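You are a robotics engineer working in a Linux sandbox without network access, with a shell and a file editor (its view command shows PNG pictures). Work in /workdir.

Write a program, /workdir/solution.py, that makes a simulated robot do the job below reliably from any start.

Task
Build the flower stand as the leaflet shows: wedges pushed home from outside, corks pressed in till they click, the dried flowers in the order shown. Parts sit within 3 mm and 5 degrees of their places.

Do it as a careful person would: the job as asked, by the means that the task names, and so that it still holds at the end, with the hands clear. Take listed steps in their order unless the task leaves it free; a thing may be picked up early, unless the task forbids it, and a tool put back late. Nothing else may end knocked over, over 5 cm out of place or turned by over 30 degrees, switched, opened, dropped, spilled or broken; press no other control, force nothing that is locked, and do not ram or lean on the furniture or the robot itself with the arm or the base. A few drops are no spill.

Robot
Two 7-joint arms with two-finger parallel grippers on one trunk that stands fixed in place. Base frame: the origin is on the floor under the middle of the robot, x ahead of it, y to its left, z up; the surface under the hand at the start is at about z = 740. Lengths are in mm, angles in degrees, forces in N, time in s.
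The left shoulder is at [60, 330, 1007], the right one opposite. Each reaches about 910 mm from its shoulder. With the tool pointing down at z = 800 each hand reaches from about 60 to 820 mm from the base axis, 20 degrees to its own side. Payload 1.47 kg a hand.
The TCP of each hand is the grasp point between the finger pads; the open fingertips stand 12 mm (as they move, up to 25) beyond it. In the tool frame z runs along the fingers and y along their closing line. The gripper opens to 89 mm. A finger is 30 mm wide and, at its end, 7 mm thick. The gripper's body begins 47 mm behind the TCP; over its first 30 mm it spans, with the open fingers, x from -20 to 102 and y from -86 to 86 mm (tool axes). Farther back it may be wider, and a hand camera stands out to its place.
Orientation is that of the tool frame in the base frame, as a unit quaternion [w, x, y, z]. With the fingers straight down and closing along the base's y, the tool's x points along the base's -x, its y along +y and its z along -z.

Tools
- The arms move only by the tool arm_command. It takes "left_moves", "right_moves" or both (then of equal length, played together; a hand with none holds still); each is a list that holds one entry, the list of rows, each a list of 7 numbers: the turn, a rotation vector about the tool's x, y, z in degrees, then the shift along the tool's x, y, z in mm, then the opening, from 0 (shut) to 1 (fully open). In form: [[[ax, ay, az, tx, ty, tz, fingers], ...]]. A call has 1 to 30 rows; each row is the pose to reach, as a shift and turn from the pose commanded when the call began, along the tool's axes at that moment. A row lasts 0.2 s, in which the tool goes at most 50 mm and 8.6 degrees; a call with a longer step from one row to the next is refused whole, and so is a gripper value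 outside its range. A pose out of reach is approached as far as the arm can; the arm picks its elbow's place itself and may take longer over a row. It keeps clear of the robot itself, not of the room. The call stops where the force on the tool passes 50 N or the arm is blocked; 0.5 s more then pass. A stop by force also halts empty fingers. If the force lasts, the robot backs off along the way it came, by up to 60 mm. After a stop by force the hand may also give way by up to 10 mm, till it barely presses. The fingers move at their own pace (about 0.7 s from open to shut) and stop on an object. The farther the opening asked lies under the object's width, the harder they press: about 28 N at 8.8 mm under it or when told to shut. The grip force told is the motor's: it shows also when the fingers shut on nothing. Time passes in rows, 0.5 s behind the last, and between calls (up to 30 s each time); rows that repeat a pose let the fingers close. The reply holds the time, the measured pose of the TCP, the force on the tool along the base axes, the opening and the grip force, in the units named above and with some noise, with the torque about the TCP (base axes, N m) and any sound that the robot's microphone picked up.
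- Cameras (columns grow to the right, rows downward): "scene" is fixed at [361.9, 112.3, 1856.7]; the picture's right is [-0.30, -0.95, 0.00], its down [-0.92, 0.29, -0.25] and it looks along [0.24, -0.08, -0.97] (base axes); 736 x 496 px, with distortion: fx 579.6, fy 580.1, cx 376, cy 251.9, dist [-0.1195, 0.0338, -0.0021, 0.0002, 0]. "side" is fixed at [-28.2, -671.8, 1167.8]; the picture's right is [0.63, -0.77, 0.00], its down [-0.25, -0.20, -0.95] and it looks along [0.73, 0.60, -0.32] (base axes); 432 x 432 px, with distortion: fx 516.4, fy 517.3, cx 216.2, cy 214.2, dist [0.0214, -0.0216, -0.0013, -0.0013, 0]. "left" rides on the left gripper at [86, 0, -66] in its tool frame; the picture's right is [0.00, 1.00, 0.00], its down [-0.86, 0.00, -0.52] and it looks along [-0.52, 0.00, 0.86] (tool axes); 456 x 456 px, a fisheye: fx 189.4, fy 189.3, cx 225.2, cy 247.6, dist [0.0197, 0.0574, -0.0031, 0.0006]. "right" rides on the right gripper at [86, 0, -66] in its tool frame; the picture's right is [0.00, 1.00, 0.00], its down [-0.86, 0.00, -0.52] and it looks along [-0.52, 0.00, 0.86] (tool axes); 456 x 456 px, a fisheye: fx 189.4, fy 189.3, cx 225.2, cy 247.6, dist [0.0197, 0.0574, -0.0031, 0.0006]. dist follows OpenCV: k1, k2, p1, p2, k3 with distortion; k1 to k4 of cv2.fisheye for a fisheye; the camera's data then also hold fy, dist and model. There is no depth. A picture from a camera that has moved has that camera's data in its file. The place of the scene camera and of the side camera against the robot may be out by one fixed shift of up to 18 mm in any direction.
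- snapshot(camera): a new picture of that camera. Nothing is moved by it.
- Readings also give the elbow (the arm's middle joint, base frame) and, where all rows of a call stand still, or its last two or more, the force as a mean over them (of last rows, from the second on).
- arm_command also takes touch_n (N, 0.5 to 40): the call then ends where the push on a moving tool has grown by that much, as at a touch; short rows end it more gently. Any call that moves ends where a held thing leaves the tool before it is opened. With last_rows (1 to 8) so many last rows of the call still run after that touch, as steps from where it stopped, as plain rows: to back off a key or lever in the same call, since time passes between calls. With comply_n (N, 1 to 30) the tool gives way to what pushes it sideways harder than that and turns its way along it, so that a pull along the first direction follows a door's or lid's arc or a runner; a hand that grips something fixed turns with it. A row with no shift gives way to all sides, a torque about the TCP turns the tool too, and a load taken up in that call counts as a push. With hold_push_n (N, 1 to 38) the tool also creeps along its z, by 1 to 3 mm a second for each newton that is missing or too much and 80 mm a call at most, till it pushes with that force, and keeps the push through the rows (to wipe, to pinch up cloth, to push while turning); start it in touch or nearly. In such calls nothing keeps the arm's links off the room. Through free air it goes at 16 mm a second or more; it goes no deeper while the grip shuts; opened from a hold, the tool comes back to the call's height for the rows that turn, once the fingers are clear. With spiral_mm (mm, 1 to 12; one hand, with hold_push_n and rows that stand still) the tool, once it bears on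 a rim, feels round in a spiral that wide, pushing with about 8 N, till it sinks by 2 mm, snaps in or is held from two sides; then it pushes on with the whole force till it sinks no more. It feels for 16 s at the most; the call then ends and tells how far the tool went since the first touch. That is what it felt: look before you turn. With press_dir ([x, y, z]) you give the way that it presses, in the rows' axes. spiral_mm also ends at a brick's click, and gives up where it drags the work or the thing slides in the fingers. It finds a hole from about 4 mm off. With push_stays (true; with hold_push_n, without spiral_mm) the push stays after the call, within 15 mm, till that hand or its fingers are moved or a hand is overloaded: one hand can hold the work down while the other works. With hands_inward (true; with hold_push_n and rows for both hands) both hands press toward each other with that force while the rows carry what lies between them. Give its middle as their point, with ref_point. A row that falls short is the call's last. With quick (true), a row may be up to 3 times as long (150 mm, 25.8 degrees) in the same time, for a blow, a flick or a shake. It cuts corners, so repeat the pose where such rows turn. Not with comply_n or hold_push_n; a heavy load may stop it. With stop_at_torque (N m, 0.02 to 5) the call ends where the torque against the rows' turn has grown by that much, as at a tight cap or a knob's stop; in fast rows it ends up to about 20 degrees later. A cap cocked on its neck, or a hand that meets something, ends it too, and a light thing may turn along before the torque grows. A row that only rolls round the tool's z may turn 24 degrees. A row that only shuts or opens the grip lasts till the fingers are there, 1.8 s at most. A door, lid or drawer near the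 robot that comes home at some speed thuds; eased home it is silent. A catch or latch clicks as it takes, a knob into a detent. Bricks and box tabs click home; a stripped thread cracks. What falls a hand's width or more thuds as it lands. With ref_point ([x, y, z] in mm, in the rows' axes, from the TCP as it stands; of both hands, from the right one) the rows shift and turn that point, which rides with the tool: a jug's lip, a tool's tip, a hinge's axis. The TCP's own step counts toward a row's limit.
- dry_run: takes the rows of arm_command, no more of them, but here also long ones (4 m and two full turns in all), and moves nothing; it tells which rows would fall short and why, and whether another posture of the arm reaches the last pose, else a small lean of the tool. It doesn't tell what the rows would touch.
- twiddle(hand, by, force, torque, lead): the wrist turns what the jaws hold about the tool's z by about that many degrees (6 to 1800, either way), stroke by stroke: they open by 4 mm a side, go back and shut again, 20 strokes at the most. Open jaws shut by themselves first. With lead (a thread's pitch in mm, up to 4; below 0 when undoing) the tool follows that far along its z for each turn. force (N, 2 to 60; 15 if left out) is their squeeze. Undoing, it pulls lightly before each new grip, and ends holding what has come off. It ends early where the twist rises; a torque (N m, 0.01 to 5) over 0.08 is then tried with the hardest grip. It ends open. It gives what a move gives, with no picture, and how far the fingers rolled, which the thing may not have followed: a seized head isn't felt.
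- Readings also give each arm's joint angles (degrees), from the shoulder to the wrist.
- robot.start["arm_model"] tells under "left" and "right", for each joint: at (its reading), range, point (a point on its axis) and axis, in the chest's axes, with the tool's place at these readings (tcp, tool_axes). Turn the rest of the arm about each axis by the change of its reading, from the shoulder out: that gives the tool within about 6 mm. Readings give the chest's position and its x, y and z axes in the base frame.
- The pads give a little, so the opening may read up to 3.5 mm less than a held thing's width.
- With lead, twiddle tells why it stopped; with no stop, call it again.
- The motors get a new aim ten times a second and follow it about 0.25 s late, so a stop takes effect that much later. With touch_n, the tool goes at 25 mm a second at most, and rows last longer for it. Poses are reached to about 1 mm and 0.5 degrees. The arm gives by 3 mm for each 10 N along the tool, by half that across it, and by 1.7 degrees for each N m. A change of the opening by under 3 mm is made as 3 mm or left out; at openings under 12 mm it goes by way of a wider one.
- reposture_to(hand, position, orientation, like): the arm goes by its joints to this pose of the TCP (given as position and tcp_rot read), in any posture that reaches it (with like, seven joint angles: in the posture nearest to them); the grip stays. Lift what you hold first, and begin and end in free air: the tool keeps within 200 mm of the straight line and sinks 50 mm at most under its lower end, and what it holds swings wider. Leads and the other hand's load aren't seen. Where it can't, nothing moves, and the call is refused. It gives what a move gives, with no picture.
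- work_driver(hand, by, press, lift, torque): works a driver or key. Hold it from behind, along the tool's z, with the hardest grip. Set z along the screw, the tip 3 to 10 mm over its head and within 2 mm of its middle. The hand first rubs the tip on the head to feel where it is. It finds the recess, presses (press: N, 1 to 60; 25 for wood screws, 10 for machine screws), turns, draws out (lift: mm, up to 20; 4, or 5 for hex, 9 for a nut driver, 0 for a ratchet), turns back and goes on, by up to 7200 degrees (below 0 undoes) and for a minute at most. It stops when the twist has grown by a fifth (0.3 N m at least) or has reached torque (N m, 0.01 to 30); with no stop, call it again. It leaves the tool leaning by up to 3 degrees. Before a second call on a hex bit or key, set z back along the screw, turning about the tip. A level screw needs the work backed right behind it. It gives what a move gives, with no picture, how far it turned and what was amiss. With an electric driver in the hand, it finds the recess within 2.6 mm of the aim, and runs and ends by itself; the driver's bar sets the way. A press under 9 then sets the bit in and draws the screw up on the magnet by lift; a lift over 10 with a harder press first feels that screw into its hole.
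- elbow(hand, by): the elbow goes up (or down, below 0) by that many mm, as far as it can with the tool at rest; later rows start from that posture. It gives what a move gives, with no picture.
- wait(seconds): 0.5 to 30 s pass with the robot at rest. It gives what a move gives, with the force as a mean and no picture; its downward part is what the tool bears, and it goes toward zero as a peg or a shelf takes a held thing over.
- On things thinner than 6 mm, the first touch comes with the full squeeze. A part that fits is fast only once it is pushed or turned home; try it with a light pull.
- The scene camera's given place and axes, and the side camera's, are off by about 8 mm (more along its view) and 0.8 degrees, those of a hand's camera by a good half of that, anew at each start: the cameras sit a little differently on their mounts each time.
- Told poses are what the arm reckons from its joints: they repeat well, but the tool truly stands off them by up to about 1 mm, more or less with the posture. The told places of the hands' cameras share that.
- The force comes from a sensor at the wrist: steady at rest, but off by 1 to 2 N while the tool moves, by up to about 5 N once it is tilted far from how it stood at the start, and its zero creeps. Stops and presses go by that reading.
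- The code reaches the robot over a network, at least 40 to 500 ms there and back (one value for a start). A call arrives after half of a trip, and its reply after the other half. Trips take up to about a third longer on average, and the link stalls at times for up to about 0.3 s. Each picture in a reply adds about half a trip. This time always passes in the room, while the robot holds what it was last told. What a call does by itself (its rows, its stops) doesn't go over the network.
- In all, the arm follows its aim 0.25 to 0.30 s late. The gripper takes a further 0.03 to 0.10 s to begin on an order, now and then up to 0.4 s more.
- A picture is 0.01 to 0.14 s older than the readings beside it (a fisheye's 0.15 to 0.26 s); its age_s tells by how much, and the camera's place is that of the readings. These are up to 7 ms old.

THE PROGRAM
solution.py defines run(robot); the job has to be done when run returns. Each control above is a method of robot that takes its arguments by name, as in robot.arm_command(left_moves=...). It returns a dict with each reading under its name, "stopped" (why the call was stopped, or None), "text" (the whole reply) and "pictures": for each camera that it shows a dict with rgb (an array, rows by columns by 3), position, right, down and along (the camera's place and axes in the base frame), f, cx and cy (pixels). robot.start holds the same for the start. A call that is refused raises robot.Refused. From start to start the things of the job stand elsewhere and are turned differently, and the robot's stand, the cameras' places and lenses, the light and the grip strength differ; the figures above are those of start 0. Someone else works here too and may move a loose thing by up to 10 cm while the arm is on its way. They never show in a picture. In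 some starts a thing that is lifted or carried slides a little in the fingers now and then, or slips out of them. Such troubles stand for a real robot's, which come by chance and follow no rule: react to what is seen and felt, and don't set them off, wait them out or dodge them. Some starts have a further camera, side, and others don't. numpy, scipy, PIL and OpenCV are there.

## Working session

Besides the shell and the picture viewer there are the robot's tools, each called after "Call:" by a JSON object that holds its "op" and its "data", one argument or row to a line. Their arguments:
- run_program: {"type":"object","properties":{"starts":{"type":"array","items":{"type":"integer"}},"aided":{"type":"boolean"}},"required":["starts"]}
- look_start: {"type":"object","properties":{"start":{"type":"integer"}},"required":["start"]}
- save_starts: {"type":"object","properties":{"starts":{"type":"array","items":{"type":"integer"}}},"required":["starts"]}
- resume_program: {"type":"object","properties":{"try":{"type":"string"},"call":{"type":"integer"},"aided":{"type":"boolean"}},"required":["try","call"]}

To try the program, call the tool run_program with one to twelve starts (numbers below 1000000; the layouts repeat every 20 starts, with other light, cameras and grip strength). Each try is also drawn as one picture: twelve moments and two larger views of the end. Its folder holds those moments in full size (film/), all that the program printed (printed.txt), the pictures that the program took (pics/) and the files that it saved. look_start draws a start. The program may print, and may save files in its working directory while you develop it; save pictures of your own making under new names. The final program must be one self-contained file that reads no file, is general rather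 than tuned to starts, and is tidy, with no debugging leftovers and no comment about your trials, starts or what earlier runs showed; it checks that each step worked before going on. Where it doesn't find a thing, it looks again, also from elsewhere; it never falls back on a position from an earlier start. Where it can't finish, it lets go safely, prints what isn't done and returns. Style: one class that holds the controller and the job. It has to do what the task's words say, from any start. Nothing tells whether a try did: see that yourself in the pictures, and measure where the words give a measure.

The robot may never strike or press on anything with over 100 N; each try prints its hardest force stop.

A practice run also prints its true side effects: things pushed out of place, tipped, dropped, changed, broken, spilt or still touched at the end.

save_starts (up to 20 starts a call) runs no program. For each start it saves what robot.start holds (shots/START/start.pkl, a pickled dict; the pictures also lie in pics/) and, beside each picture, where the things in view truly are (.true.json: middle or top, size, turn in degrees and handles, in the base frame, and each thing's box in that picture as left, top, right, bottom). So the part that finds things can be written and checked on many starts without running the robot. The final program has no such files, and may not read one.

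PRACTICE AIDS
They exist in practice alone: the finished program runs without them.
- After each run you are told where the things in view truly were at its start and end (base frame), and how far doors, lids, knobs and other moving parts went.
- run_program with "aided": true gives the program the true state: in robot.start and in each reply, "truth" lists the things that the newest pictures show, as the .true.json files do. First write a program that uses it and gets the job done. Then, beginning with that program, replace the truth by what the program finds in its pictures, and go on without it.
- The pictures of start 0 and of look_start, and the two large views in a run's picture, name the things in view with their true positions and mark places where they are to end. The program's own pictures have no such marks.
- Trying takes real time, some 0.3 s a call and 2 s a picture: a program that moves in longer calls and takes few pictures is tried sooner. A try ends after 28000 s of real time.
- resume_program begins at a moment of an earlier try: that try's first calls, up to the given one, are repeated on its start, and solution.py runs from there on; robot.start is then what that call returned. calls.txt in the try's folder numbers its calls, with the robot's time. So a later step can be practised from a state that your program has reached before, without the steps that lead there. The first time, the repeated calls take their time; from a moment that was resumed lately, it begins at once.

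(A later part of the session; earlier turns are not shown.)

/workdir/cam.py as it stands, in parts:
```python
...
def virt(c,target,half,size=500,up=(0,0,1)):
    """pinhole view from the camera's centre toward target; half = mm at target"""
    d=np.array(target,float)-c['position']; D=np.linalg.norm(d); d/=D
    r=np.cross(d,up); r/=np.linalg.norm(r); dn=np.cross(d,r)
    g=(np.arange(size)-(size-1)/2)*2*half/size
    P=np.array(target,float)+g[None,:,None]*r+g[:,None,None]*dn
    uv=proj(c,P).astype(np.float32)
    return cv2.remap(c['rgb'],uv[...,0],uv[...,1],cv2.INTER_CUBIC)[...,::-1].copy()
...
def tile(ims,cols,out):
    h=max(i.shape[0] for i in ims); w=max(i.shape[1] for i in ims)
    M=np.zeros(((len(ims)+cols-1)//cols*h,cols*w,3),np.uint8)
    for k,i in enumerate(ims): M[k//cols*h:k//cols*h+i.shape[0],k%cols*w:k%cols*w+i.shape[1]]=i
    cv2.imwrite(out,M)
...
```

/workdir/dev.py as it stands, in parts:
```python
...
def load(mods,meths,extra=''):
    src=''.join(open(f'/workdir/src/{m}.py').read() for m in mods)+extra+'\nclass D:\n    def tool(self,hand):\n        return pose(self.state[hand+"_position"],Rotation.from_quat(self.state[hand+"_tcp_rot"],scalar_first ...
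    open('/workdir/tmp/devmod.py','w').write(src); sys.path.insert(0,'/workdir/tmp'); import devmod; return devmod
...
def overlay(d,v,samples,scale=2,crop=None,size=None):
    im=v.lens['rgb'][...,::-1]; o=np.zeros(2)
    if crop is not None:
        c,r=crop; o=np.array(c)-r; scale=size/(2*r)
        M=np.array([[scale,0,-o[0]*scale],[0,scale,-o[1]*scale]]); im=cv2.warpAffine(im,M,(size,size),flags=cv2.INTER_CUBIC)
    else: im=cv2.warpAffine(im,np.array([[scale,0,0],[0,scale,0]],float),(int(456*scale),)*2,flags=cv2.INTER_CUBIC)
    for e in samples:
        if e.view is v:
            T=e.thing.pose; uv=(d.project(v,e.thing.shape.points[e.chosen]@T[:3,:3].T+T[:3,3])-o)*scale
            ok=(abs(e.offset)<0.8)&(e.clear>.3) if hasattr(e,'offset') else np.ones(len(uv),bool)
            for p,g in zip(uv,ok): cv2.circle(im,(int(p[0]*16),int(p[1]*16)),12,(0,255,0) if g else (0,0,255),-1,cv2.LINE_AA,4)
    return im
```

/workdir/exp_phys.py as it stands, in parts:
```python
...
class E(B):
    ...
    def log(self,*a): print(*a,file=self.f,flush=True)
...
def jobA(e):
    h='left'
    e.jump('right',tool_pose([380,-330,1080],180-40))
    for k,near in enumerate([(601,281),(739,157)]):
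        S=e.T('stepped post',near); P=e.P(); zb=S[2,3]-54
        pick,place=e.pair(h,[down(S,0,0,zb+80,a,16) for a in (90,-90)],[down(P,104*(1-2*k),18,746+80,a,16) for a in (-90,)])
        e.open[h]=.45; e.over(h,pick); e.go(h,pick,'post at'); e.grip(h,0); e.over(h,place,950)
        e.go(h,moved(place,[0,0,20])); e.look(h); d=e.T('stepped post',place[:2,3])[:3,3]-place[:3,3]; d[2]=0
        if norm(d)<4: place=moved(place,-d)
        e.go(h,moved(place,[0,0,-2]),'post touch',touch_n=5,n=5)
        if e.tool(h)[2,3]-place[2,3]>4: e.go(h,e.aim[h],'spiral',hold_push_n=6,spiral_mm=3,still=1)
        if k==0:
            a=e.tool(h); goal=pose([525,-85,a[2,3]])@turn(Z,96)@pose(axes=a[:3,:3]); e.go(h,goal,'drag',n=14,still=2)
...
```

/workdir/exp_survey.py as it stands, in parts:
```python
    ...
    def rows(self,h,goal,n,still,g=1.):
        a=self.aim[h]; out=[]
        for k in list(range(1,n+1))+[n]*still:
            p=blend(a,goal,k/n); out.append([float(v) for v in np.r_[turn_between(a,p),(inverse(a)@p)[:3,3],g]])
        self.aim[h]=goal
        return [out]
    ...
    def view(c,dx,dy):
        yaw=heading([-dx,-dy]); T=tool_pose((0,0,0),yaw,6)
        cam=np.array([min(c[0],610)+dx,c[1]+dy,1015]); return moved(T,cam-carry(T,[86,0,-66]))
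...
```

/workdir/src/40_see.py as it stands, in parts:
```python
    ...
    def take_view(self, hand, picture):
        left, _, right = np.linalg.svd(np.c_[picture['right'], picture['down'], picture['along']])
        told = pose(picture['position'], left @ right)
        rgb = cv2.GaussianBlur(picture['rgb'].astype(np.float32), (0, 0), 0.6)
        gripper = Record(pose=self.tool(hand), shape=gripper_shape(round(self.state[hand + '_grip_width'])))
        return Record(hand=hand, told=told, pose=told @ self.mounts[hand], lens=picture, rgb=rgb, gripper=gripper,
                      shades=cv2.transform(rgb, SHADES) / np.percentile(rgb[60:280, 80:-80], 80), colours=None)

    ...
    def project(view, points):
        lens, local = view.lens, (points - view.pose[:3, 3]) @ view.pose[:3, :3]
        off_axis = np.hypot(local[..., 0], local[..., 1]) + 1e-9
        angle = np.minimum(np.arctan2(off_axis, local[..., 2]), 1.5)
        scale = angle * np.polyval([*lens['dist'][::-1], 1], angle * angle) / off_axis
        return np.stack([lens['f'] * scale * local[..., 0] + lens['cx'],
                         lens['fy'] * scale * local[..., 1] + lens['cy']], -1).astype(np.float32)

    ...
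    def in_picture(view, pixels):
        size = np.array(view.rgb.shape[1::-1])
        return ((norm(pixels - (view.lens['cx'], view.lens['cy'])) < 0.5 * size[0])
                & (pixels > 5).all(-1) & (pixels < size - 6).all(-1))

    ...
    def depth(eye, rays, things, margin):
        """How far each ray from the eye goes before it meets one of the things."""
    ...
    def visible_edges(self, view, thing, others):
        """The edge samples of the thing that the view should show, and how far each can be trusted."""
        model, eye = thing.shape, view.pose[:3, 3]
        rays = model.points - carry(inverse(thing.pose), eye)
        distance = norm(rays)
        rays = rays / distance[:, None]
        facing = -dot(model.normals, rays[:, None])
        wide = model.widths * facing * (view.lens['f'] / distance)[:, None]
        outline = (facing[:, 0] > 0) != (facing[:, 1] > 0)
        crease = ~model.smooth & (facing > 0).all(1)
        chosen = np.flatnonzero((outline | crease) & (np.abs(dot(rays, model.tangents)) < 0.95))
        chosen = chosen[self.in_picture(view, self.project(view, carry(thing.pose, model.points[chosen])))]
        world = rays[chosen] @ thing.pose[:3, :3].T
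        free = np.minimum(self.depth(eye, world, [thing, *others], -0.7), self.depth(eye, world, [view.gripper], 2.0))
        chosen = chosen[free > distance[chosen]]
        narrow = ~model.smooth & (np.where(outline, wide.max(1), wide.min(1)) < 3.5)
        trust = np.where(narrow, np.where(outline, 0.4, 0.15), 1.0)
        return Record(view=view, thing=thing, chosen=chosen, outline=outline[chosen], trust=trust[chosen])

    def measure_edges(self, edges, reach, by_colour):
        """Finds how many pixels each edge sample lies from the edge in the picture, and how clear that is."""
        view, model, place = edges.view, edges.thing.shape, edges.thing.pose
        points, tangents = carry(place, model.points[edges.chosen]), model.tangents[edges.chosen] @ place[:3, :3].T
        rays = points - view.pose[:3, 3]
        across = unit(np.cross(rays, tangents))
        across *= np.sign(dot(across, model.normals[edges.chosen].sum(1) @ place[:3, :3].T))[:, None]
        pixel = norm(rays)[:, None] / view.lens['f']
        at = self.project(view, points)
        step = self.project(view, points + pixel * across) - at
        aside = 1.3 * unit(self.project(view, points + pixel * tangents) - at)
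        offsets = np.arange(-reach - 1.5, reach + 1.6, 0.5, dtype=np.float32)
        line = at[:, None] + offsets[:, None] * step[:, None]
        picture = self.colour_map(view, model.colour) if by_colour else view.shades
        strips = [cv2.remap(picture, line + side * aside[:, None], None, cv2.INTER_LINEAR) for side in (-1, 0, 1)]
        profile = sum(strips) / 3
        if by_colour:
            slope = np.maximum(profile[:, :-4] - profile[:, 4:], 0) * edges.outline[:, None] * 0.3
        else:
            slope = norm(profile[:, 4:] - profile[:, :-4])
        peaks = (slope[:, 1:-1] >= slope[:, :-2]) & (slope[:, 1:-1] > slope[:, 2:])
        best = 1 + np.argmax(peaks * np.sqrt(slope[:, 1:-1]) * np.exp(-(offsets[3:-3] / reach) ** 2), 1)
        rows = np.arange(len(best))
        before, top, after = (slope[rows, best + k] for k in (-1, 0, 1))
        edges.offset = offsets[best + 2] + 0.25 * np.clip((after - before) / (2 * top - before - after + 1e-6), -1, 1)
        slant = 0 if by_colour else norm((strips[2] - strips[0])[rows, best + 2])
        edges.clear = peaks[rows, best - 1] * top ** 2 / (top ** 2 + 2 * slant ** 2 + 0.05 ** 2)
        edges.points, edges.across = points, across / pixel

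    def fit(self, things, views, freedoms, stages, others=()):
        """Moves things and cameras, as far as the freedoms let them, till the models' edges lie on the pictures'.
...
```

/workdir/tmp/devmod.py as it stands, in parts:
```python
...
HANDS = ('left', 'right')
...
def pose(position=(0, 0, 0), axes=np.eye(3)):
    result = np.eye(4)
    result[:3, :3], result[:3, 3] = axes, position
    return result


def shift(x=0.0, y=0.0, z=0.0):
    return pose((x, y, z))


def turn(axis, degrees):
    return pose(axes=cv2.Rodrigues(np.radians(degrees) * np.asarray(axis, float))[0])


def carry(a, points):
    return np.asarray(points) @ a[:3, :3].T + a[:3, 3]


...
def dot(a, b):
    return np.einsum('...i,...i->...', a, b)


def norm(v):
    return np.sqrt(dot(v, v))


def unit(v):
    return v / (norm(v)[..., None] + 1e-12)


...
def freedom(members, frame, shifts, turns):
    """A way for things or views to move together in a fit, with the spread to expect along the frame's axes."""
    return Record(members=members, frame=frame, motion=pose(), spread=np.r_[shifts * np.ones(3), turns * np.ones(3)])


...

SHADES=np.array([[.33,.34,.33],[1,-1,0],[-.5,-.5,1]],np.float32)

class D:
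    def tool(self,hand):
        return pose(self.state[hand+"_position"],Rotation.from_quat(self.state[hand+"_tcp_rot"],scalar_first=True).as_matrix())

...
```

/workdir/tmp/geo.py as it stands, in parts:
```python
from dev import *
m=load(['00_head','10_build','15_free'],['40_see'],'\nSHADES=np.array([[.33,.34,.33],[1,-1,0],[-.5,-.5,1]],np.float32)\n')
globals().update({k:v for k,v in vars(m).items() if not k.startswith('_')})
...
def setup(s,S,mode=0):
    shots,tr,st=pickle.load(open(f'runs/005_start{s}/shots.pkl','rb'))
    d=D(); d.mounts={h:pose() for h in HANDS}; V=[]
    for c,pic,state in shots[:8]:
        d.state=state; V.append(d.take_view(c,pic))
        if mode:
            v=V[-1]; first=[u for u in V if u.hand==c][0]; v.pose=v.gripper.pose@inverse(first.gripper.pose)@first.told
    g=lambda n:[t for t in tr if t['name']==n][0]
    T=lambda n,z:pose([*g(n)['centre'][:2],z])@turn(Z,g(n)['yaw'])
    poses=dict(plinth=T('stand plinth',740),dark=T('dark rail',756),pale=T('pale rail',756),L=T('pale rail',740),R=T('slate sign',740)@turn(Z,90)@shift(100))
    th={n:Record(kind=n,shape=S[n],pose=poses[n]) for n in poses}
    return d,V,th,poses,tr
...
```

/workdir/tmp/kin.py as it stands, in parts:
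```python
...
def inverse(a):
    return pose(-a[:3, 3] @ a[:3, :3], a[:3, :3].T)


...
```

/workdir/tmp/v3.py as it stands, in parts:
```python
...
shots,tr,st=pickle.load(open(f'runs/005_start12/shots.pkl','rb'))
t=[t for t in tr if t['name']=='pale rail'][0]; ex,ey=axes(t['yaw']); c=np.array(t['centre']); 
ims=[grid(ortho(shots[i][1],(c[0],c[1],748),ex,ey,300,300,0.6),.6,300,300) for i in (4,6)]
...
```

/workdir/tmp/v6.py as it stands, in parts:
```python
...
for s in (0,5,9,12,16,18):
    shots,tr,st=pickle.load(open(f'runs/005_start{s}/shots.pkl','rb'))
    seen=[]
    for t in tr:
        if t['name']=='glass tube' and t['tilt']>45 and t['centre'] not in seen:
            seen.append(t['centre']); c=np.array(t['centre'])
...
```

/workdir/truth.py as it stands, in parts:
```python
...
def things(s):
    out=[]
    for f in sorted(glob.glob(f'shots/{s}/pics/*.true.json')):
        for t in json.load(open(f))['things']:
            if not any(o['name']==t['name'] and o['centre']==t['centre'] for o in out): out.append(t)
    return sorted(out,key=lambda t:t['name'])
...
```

View /workdir/tmp/a.png

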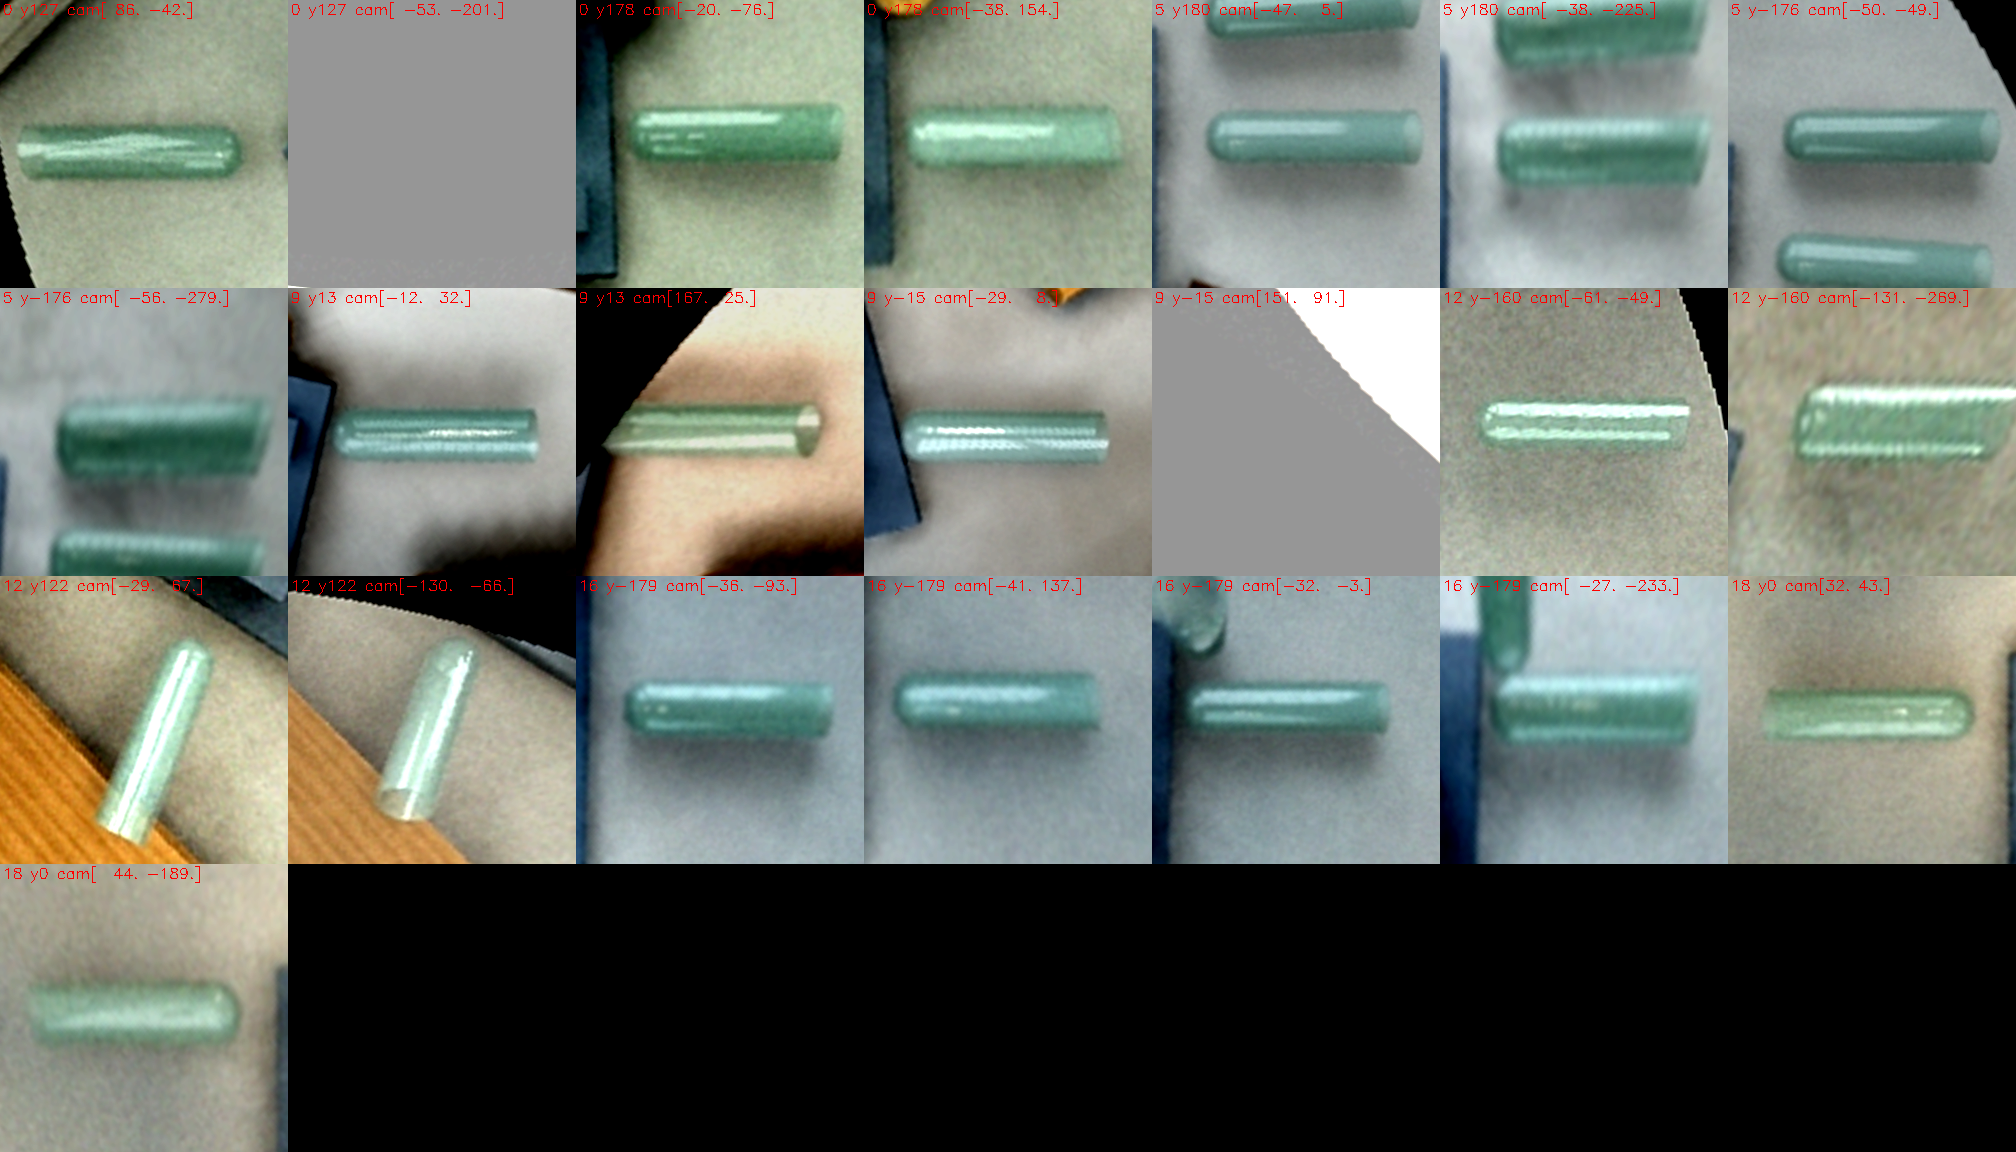

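```bash
cd /workdir; cat > tmp/v7.py <<'E'
import pickle,cv2,sys,numpy as np
sys.path.insert(0,'.')
from cam import *
sh=pickle.load(open('runs/003_start0/shots.pkl','rb'))
ims=[]
def add(pic,c,half):
    im=virt(pic,c,half,400); ims.append(np.clip(im*(215/np.percentile(im,97)),0,255).astype(np.uint8))
for i,c,h in ((12,(739,157,794),70),(13,(739,157,794),70),(20,(457,-296,750),32),(21,(457,-296,750),32),(22,(645,-412,752),45),(23,(645,-412,752),45),(24,(645,-412,752),45)): add(sh[i][1],c,h)
sh=pickle.load(open('runs/007_start60/shots.pkl','rb'))
for i in (0,1,4,5): add(sh[i][1],(635,-298,845),36)
add(sh[1][1],(565,-242,765),30)
for c,h in (((701,-184,878),22),((702,-240,886),28),((702,-296,890),32)): add(sh[7][1],c,h)
tile(ims,5,'tmp/a.png')
E
python3 tmp/v7.py
```

```text
(no output)
```

View /workdir/tmp/a.png

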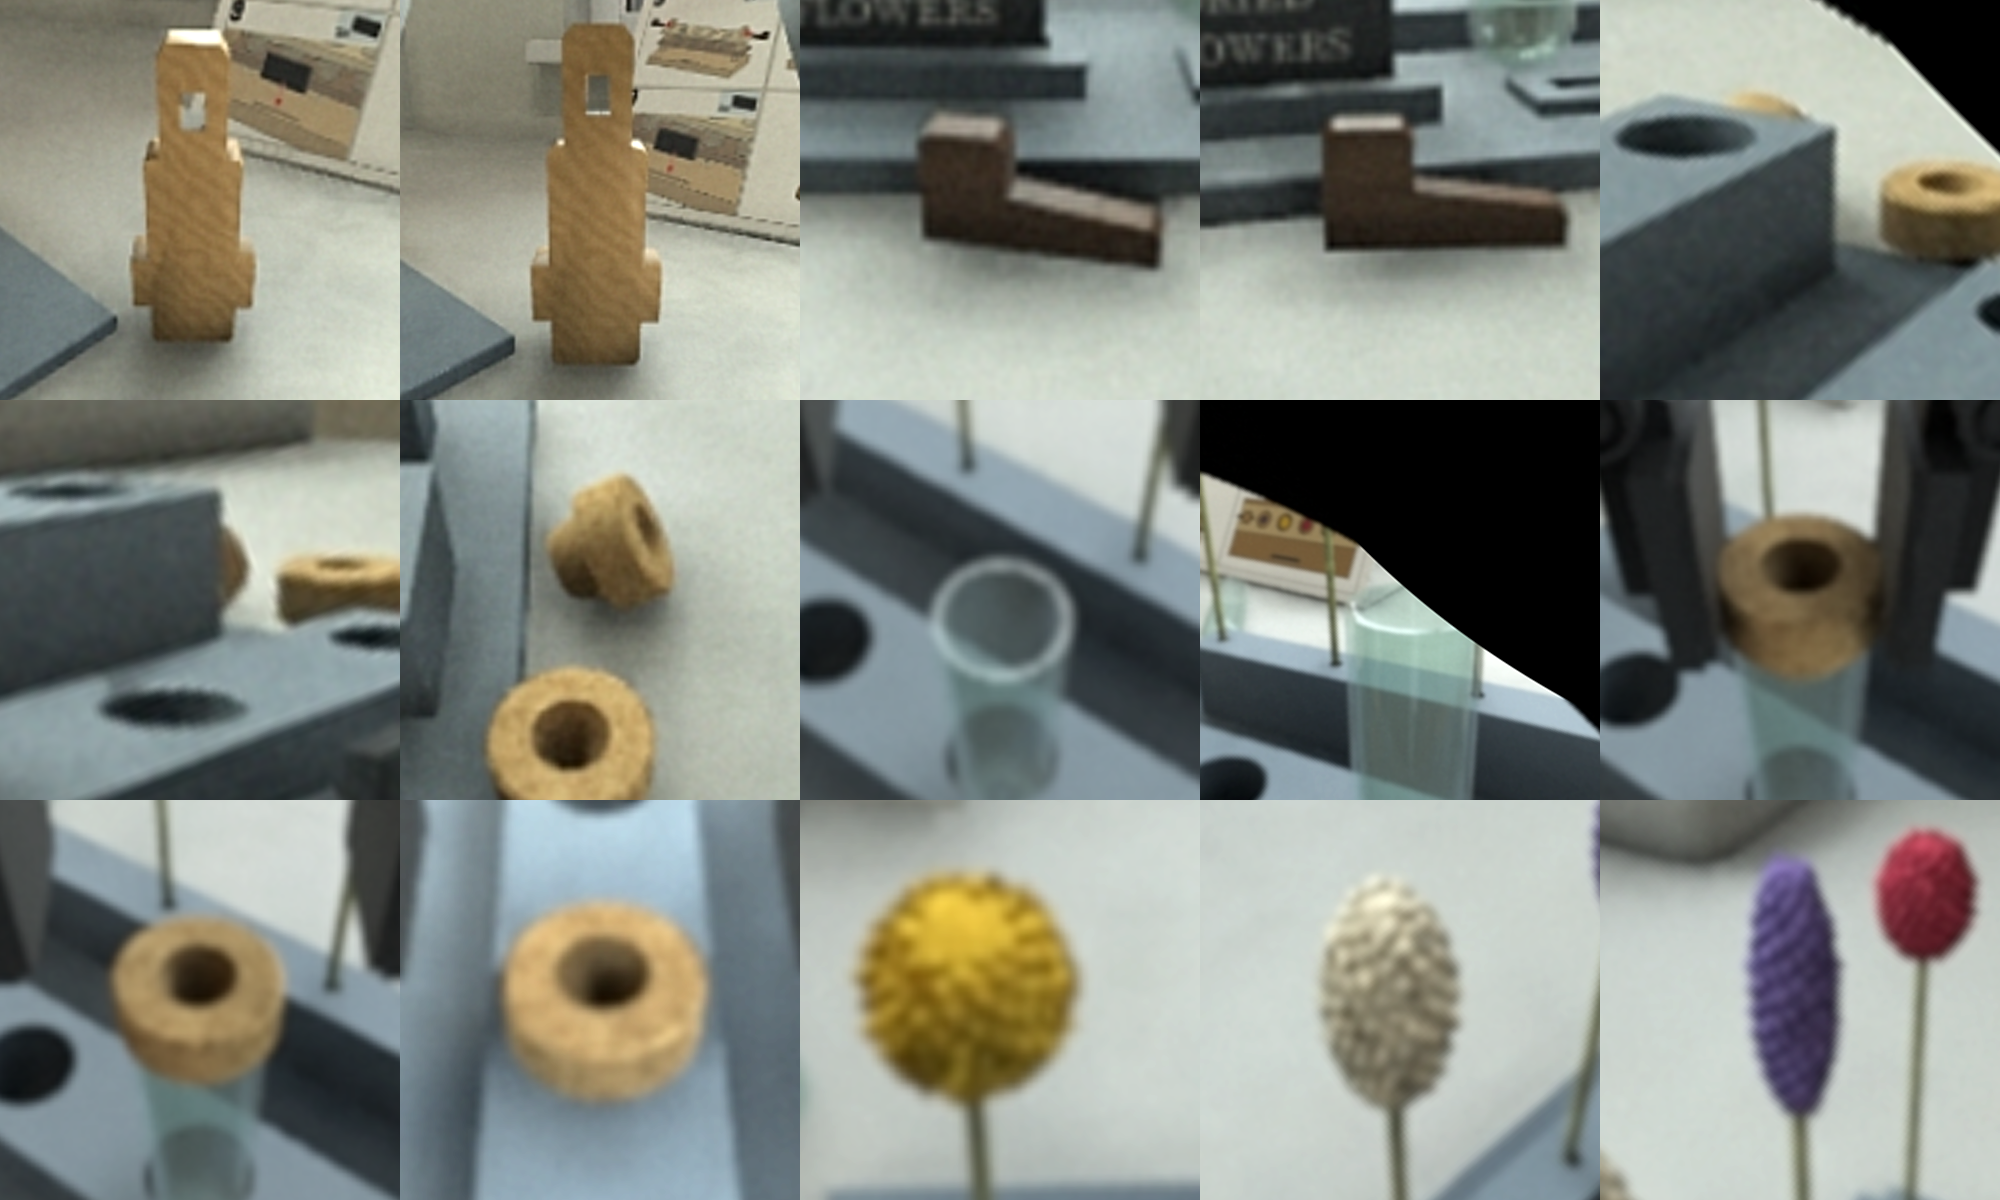

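```bash
cd /workdir; cat > src/10_build.py <<'E'


# ---------------------------------------------------------------- shapes

def oblong(size_x, size_y, z, x=0.0, y=0.0):
    return np.array([[x + i * size_x / 2, y + j * size_y / 2, z]
                     for i, j in ((-1, -1), (1, -1), (1, 1), (-1, 1))])


def circle(width, z, x=0.0, y=0.0):
    angles = np.linspace(0, 2 * np.pi, 24, endpoint=False)
    return np.c_[x + width / 2 * np.cos(angles), y + width / 2 * np.sin(angles), np.full(24, z)]


def scaled(ring, factor):
    return ring.mean(0) + factor * (ring - ring.mean(0))


def skin(rings):
    """The surface through the rings: its facets, and its outer edges.

    An edge holds its start, its end, and the normals and middles of the two facets that meet there.
    """
    a = np.array(rings, float)
    b = np.roll(a, -1, 1)
    normals = unit(np.cross(b[1:] - a[:-1], a[1:] - b[:-1]))
    facets = np.stack([a[:-1], b[:-1], b[1:], a[1:]], 2)
    middles = facets.mean(2)
    around = np.stack([a[1:-1], b[1:-1], normals[:-1], normals[1:], middles[:-1], middles[1:]], 2)
    along = np.stack([a[:-1], a[1:], np.roll(normals, 1, 1), normals, np.roll(middles, 1, 1), middles], 2)
    edges = np.concatenate([around.reshape(-1, 6, 3), along.reshape(-1, 6, 3)])
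    return Record(facets=facets.reshape(-1, 4, 3), edges=edges[dot(edges[:, 5] - edges[:, 4], edges[:, 2]) < -1e-3])


def body(*rings):
    return skin([scaled(rings[0], 0.01), *rings, scaled(rings[-1], 0.01)])


def turned(*profile):
    """A round body from pairs of width and height."""
    return body(*[circle(width, z) for width, z in profile])


def hole(ring, inward=-Z):
    rim = skin([scaled(ring, 1.8), ring, ring + 10 * inward]).edges
    return Record(facets=np.zeros((0, 4, 3)), edges=rim[np.abs(rim[:, 2] @ inward) > 0.9])


def block(size_x, size_y, bottom, top, x=0.0, y=0.0, round_off=False):
    """A box or an upright cylinder: its middle, its half sizes, and whether it is round."""
    return [x, y, (bottom + top) / 2, size_x / 2, size_y / 2, (top - bottom) / 2, round_off]


def rod(width, bottom, top):
    return block(width, width, bottom, top, round_off=True)


def block_body(solid):
    x, y, z, half_x, half_y, half_z, _ = solid
    return body(*[oblong(2 * half_x, 2 * half_y, z + side * half_z, x, y) for side in (-1, 1)])


def surface(solids, spacing):
    """Points all over the faces of the blocks."""
    clouds = []
    for solid in np.array(solids, float):
        half = solid[3:6]
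        ticks = [np.linspace(-1, 1, int(np.ceil(2 * size / spacing)) + 1) for size in half]
        for k in range(3):
            face = np.stack(np.meshgrid(*ticks[:k], [-1, 1], *ticks[k + 1:]), -1).reshape(-1, 3)
            if solid[6]:
                face[:, :2] /= np.maximum(1, norm(face[:, :2]))[:, None]
            clouds.append(solid[:3] + face * half)
    return np.unique(np.concatenate(clouds), axis=0)


def edge_samples(edges, spacing):
    counts = np.maximum(1, np.round(norm(edges[:, 1] - edges[:, 0]) / spacing)).astype(int)
    shares = np.concatenate([(np.arange(count) + 0.5) / count for count in counts])[:, None]
    edges = np.repeat(edges, counts, 0)
    tangents = unit(edges[:, 1] - edges[:, 0])
    return Record(points=edges[:, 0] + shares * (edges[:, 1] - edges[:, 0]), tangents=tangents, normals=edges[:, 2:4],
                  widths=2 * norm(np.cross(edges[:, 4:] - edges[:, :1], tangents[:, None])),
                  smooth=dot(edges[:, 2], edges[:, 3]) > 0.85)


def face_samples(facets, count=240):
    """Points spread evenly over the facets, with normals as long as the area that each stands for."""
    normals = np.cross(facets[:, 2] - facets[:, 0], facets[:, 3] - facets[:, 1]) / 2
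    areas, steps = np.cumsum(norm(normals)), np.arange(count) + 0.5
    chosen = np.searchsorted(areas, steps / count * areas[-1])
    u, v = (steps * 0.7549 % 1)[:, None], (steps * 0.5698 % 1)[:, None]
    a, b, c, d = facets[chosen].transpose(1, 0, 2)
    return Record(points=(a + u * (b - a)) * (1 - v) + (d + u * (c - d)) * v,
                  normals=unit(normals[chosen]) * areas[-1] / count)


def shape(colour, solids, bodies=None, holes=(), spacing=2.0, rests=(), order=1):
    """A thing's model: its edges and faces to see it by, and blocks for what it hides and touches.

    The rests are the ways in which it can lie other than upright; order counts the turns about z that look alike.
    """
    skins = [*(bodies or map(block_body, solids)), *holes]
    facets = np.concatenate([each.facets for each in skins])
    corners = np.unique(facets.reshape(-1, 3).round(2), axis=0)
    middle = (corners.min(0) + corners.max(0)) / 2
    return Record(colour=colour, solids=np.array(solids, float), cloud=surface(solids, 2.0), corners=corners,
                  edges=edge_samples(np.concatenate([each.edges for each in skins]), spacing),
                  faces=face_samples(facets), middle=middle, radius=norm(corners - middle).max(),
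                  rests=np.array([pose(), *rests]),
                  symmetries=np.array([turn(Z, 360 * k / order) for k in range(order)]))


def first_hit(solids, origin, rays, margin):
    """How far each ray goes before it meets one of the blocks, grown by margin."""
    result = np.full(len(rays), np.inf)
    steps = 1 / np.where(np.abs(rays.T) < 1e-6, 1e-6, rays.T)
    for solid in solids:
        start, half = origin - solid[:3], np.maximum(solid[3:6] + margin, 0.1)
        middle, span = -start[:, None] * steps, half[:, None] * np.abs(steps)
        enter, leave = (middle - span).max(0), (middle + span).min(0)
        if solid[6]:
            flat = rays[:, 0] ** 2 + rays[:, 1] ** 2 + 1e-12
            nearest = -rays[:, :2] @ start[:2] / flat
            chord = np.sqrt(np.maximum(nearest ** 2 + (half[0] ** 2 - start[:2] @ start[:2]) / flat, 0))
            enter, leave = np.maximum(enter, nearest - chord), np.minimum(leave, nearest + chord)
        result = np.where((0 < enter) & (enter < leave) & (enter < result), enter, result)
    return result
E
cat > src/12_kit.py <<'E'


# ---------------------------------------------------------------- the kit

TABLE, TABLE_EDGE = 740.0, 410.0
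POST_X, ROW_Y, TUBE_X = 104.0, 18.0, (-66.0, -22.0, 22.0, 66.0)
TRAY_Y = (-84.0, -28.0, 28.0, 84.0)
ON_SIDE = [turn(Y, 90), turn(Y, -90)]
ON_FACE = [turn(X, 90), turn(X, -90)]


def rail_shape(colour, slot_width):
    holes = [hole(oblong(16.8, slot_width, 10, x)) for x in (-POST_X, POST_X)]
    holes += [hole(circle(25.4, 10, x)) for x in TUBE_X]
    return shape(colour, [block(244, 48, 0, 10)], holes=holes, spacing=4, order=2)


def post_shape():
    profile = [(13.5, 27.5, 0), (16, 30, 1.5), (16, 30, 16), (16, 42, 16), (16, 42, 36), (16, 30, 36),
               (16, 30, 71), (12.5, 26.5, 74), (12.5, 20, 74), (16, 20, 76), (16, 20, 104), (11, 15, 108)]
    slot = np.array([[8, -3.4, 84], [8, 3.4, 84], [8, 3.4, 94.7], [8, -3.4, 94.7]])
    solids = [block(16, 30, 0, 72), block(16, 42, 16, 36), block(16, 20, 72, 106), block(11, 15, 106, 108)]
    return shape('oak', solids, [body(*[oblong(*ring) for ring in profile])],
                 [hole(slot, -X), hole(carry(turn(Z, 180), slot), X)], 2.5, [turn(Y, 90), turn(X, 90)], 2)


def wedge_shape():
    rings = [oblong(top, 6, x, -top / 2) for top, x in ((7, -24), (10, 0), (20, 0), (20, 14))]
    solids = [block(14, 6, 0, 20, x=7), block(24, 6, 0, 7, x=-12), block(12, 6, 7, 8.5, x=-6)]
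    return shape('walnut', solids, [body(*[carry(turn(Y, 90), ring) for ring in rings])], spacing=1.5,
                 rests=[*ON_FACE, turn(Y, 18), turn(Y, -18), turn(X, 180) @ turn(Y, -28)])


def stem_shape(colour, length, width, head):
    """A dried flower of that length, with a head of that width and height."""
    angles = np.radians(np.linspace(-80, 80, 9))
    bloom = turned(*zip(width * np.cos(angles), length - head / 2 + head / 2 * np.sin(angles)))
    stalk = turned((3, 0), (3, length - head))
    stalk.facets = stalk.facets[:0]
    solids = [rod(3, 0, length - head), rod(0.55 * width, length - head + 1, length - 1),
              rod(0.9 * width, length - 0.7 * head, length - 0.3 * head)]
    model = shape(colour, solids, [bloom, stalk], spacing=4, rests=[turn(Y, 85)], order=24)
    model.corners = np.r_[model.corners, circle(3, 0)]
    model.neck, model.radius = length - head, length
    return model


SHAPES = {
    'rail tray': shape('slate', [block(260, 240, 0, 8), *[block(45, 31.5, 8, 24.8, x, -80) for x in (-65, 65)],
                                 *[block(8, 140, 8, 16, x, 42.5) for x in (-44, 44)]], spacing=6),
    'parts tray': shape('slate', [block(260, 240, 0, 8), block(35, 202, 8, 20, -35), block(41, 208, 8, 39, 35),
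                                  block(19, 188, 8, 47, 100), block(20, 71, 8, 13.5, -100),
                                  *[block(20, 52, 8, 13.5, -100, y) for y in (-82, 82)]], spacing=6,
                        holes=[hole(circle(width, z, x, y))
                               for width, z, x in ((19.5, 20, -35), (25.8, 39, 35)) for y in TRAY_Y]),
    'plinth': shape('oak', [block(244, 100, 0, 22)], spacing=4,
                    holes=[*[hole(oblong(16.3, 30.3, 22, x, ROW_Y)) for x in (-POST_X, POST_X)],
                           hole(oblong(57.6, 5, 22, 0, -38))]),
    'dark rail': rail_shape('walnut', 30.6),
    'pale rail': rail_shape('oak', 20.4),
    'post': post_shape(),
    'wedge': wedge_shape(),
    'tube': shape('glass', [rod(25, 7, 92), rod(18, 1, 7)], spacing=3, rests=[turn(Y, 90), turn(Y, 72)], order=24,
                  bodies=[turned((9, 0), (15.5, 1.2), (20.5, 3.8), (23.8, 7.3), (25, 11.5), (25, 92))]),
    'cork': shape('oak', [rod(28, 0, 11), rod(19, -10, 0)], [turned((18, -10), (20, 0), (28, 0), (28, 11))],
                  [hole(circle(13, 11))], 3, [turn(Y, 68), turn(Y, 180)], 24),
    'lavender': stem_shape('purple', 164, 14.5, 44),
    'billy button': stem_shape('yellow', 143, 23.5, 24),
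    'globe amaranth': stem_shape('crimson', 144, 20.5, 25),
    'bunny tail': stem_shape('cream', 156, 19.5, 36),
    'sign': shape('black', [block(56, 4, 0, 30)], rests=ON_FACE),
}
FLOWERS = ('lavender', 'billy button', 'globe amaranth', 'bunny tail')
E
python3 - <<'E'
import re
s=open('/workdir/src/40_see.py').read()
s=s.replace("model, eye = thing.shape, view.pose[:3, 3]","model, eye = thing.shape.edges, view.pose[:3, 3]")
s=s.replace("view, model, place = edges.view, edges.thing.shape, edges.thing.pose","view, model, place = edges.view, edges.thing.shape.edges, edges.thing.pose")
s=s.replace("self.colour_map(view, model.colour)","self.colour_map(view, edges.thing.shape.colour)")
s=s.replace("""        told = pose(picture['position'], left @ right)
""","""        told = pose(picture['position'], left @ right)
        self.mounts.setdefault(hand, inverse(self.tool(hand)) @ told)
""").replace("told=told, pose=told @ self.mounts[hand]","pose=gripper.pose @ self.mounts[hand]").replace("colours=None","colours={}")
open('/workdir/src/40_see.py','w').write(s)
s=open('/workdir/dev.py').read()
s=s.replace("e.thing.shape.points","e.thing.shape.edges.points")
open('/workdir/dev.py','w').write(s)
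E
cat > tmp/base.py <<'E'
from dev import *
import os
np.set_printoptions(suppress=True,linewidth=200,precision=2)
m=load(['00_head','10_build','12_kit','15_free'],['40_see'],'\nSHADES=np.array([[.33,.34,.33],[1,-1,0],[-.5,-.5,1]],np.float32)\n')
globals().update({k:v for k,v in vars(m).items() if not k.startswith('_')})
KIND={'stand plinth':'plinth','stepped post':'post','glass tube':'tube','slate sign':'sign'}
def flat(tr):
    tr=tr['things'] if isinstance(tr,dict) and 'things' in tr else tr
    if isinstance(tr,dict): tr=[t for v in tr.values() for t in (v['things'] if isinstance(v,dict) else v)]
    return tr or []
def from_truth(tr):
    out=[]
    for t in tr:
        k=KIND.get(t['name'],t['name'].replace(' stem','')); S=SHAPES[k]
        if any(o.kind==k and o.t['centre']==t['centre'] for o in out): continue
        mid=(S.corners.min(0)+S.corners.max(0))/2
        out.append(Record(kind=k,shape=S,t=t,pose=pose(t['centre'])@turn(Z,t['yaw'])@shift(*-mid),upright=t['tilt']<=2))
    g=lambda k:[o for o in out if o.kind==k][0]
    out.append(Record(kind='rail tray',shape=SHAPES['rail tray'],pose=g('pale rail').pose@shift(z=-16),upright=True,t=None))
    out.append(Record(kind='parts tray',shape=SHAPES['parts tray'],pose=g('sign').pose@turn(Z,90)@shift(100,0,-8),upright=True,t=None))
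    return out
BIG=('plinth','dark rail','pale rail','rail tray','parts tray')
STARTS=[0,1,3,5,7,9,12,14,15,16,17,18]
def calibrated(s,path=None):
    import truth
    if path is None: shots=pickle.load(open(f'runs/005_start{s}/shots.pkl','rb'))[0][:8]
    else: shots=[o for o in pickle.load(open(path,'rb')) if o[0] in HANDS]
    d=D(); d.mounts={}; V=[]
    for c,pic,state,*_ in shots: d.state=state; V.append(d.take_view(c,pic))
    th=from_truth(truth.things(s)); big=[t for t in th if t.kind in BIG]
    F=[freedom([t],t.pose,[3,3,.05],[.02,.02,2]) for t in big]+[freedom([v for v in V if v.hand==h],None,6,.7) for h in HANDS]+[freedom([v],None,.4,.1) for v in V]
    d.fit(big,V,F,[(r,False) for r in (9,7,5,4,3,2,2,1.5)])
    return d,V,th
E
cat > tmp/col.py <<'E'
exec(open('tmp/base.py').read())
from collections import defaultdict
data=defaultdict(list)
for s in STARTS:
    d,V,th=calibrated(s); up=[t for t in th if t.upright]
    T=defaultdict(list); rows=[]
    for v in V:
        eye=v.pose[:3,3]
        def px(P,ok=True,skip=None):
            uv=d.project(v,P); r=P-eye; dist=norm(r); r=r/dist[:,None]
            ok=ok&d.in_picture(v,uv)&(d.depth(eye,r,[t for t in th if t is not skip]+[v.gripper],3)>dist-(0 if skip is None else 4))
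            if skip is not None: ok&=d.depth(eye,r,[skip],-1.5)<np.inf; ok&=d.depth(eye,r,[skip],-1.5)>dist
            i=uv[ok].round().astype(int); return cv2.GaussianBlur(v.rgb,(0,0),.7)[i[:,1],i[:,0]]
        P=np.c_[np.random.uniform(430,830,1500),np.random.uniform(-550,500,1500),np.full(1500,740)]
        c=px(P); T[v.hand].append(c); rows.append((v.hand,'table',c))
        for t in up:
            f=t.shape.faces; P=carry(t.pose,f.points); n=f.normals@t.pose[:3,:3].T
            rows.append((v.hand,t.kind,px(P,dot(unit(n),unit(eye-P))>.3,t)))
    W={h:np.median(np.concatenate(T[h]),0) for h in HANDS}
    print(s,W['left'].round(),W['right'].round())
    for h,k,c in rows: data[k].append(np.c_[c/W[h],np.full(len(c),s)])
pickle.dump(dict(data),open('tmp/col.pkl','wb'))
ims=[]
for k,c in data.items():
    c=np.concatenate(c); im=np.full((330,660,3),255,np.uint8); l=np.log(c[:,:3]+.03)
    a=l[:,0]-l[:,2]; b=l[:,1]-(l[:,0]+l[:,2])/2; L=l[:,1]
    for x in (-.5,0,.5,1,1.5): cv2.line(im,(int(110+x*120),0),(int(110+x*120),330),(200,200,200)); cv2.line(im,(int(440+x*120),0),(int(440+x*120),330),(200,200,200))
    for y in (-.4,-.2,0,.2,.4): cv2.line(im,(0,int(165-y*350)),(330,int(165-y*350)),(200,200,200))
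    for y in (-2,-1,0,1): cv2.line(im,(330,int(100-y*90)),(660,int(100-y*90)),(200,200,200))
    for i in np.random.permutation(len(c))[:2500]:
        col=tuple(int(x) for x in cv2.applyColorMap(np.uint8([[c[i,3]*13]]),cv2.COLORMAP_TURBO)[0,0])
        cv2.circle(im,(int(110+a[i]*120),int(165-b[i]*350)),1,col,-1); cv2.circle(im,(int(440+a[i]*120),int(100-L[i]*90)),1,col,-1)
    cv2.putText(im,k,(3,15),0,.6,(0,0,0),2); ims.append(im)
tile(ims,3,'tmp/a.png')
E
python3 -c "import sys; sys.path.insert(0,'.'); exec(open('tmp/col.py').read())"
```

```text
0 [156. 161. 147.] [163. 169. 157.]
1 [193. 199. 204.] [168. 176. 181.]
3 [171. 180. 186.] [177. 180. 180.]
5 [166. 159. 150.] [156. 158. 156.]
7 [168. 169. 166.] [170. 164. 160.]
9 [197. 184. 172.] [165. 166. 162.]
12 [123. 121. 111.] [140. 139. 128.]
14 [183. 193. 201.] [199. 206. 207.]
15 [192. 189. 174.] [179. 177. 165.]
16 [162. 173. 176.] [159. 164. 163.]
17 [159. 162. 164.] [157. 163. 166.]
18 [205. 202. 189.] [189. 186. 176.]
```

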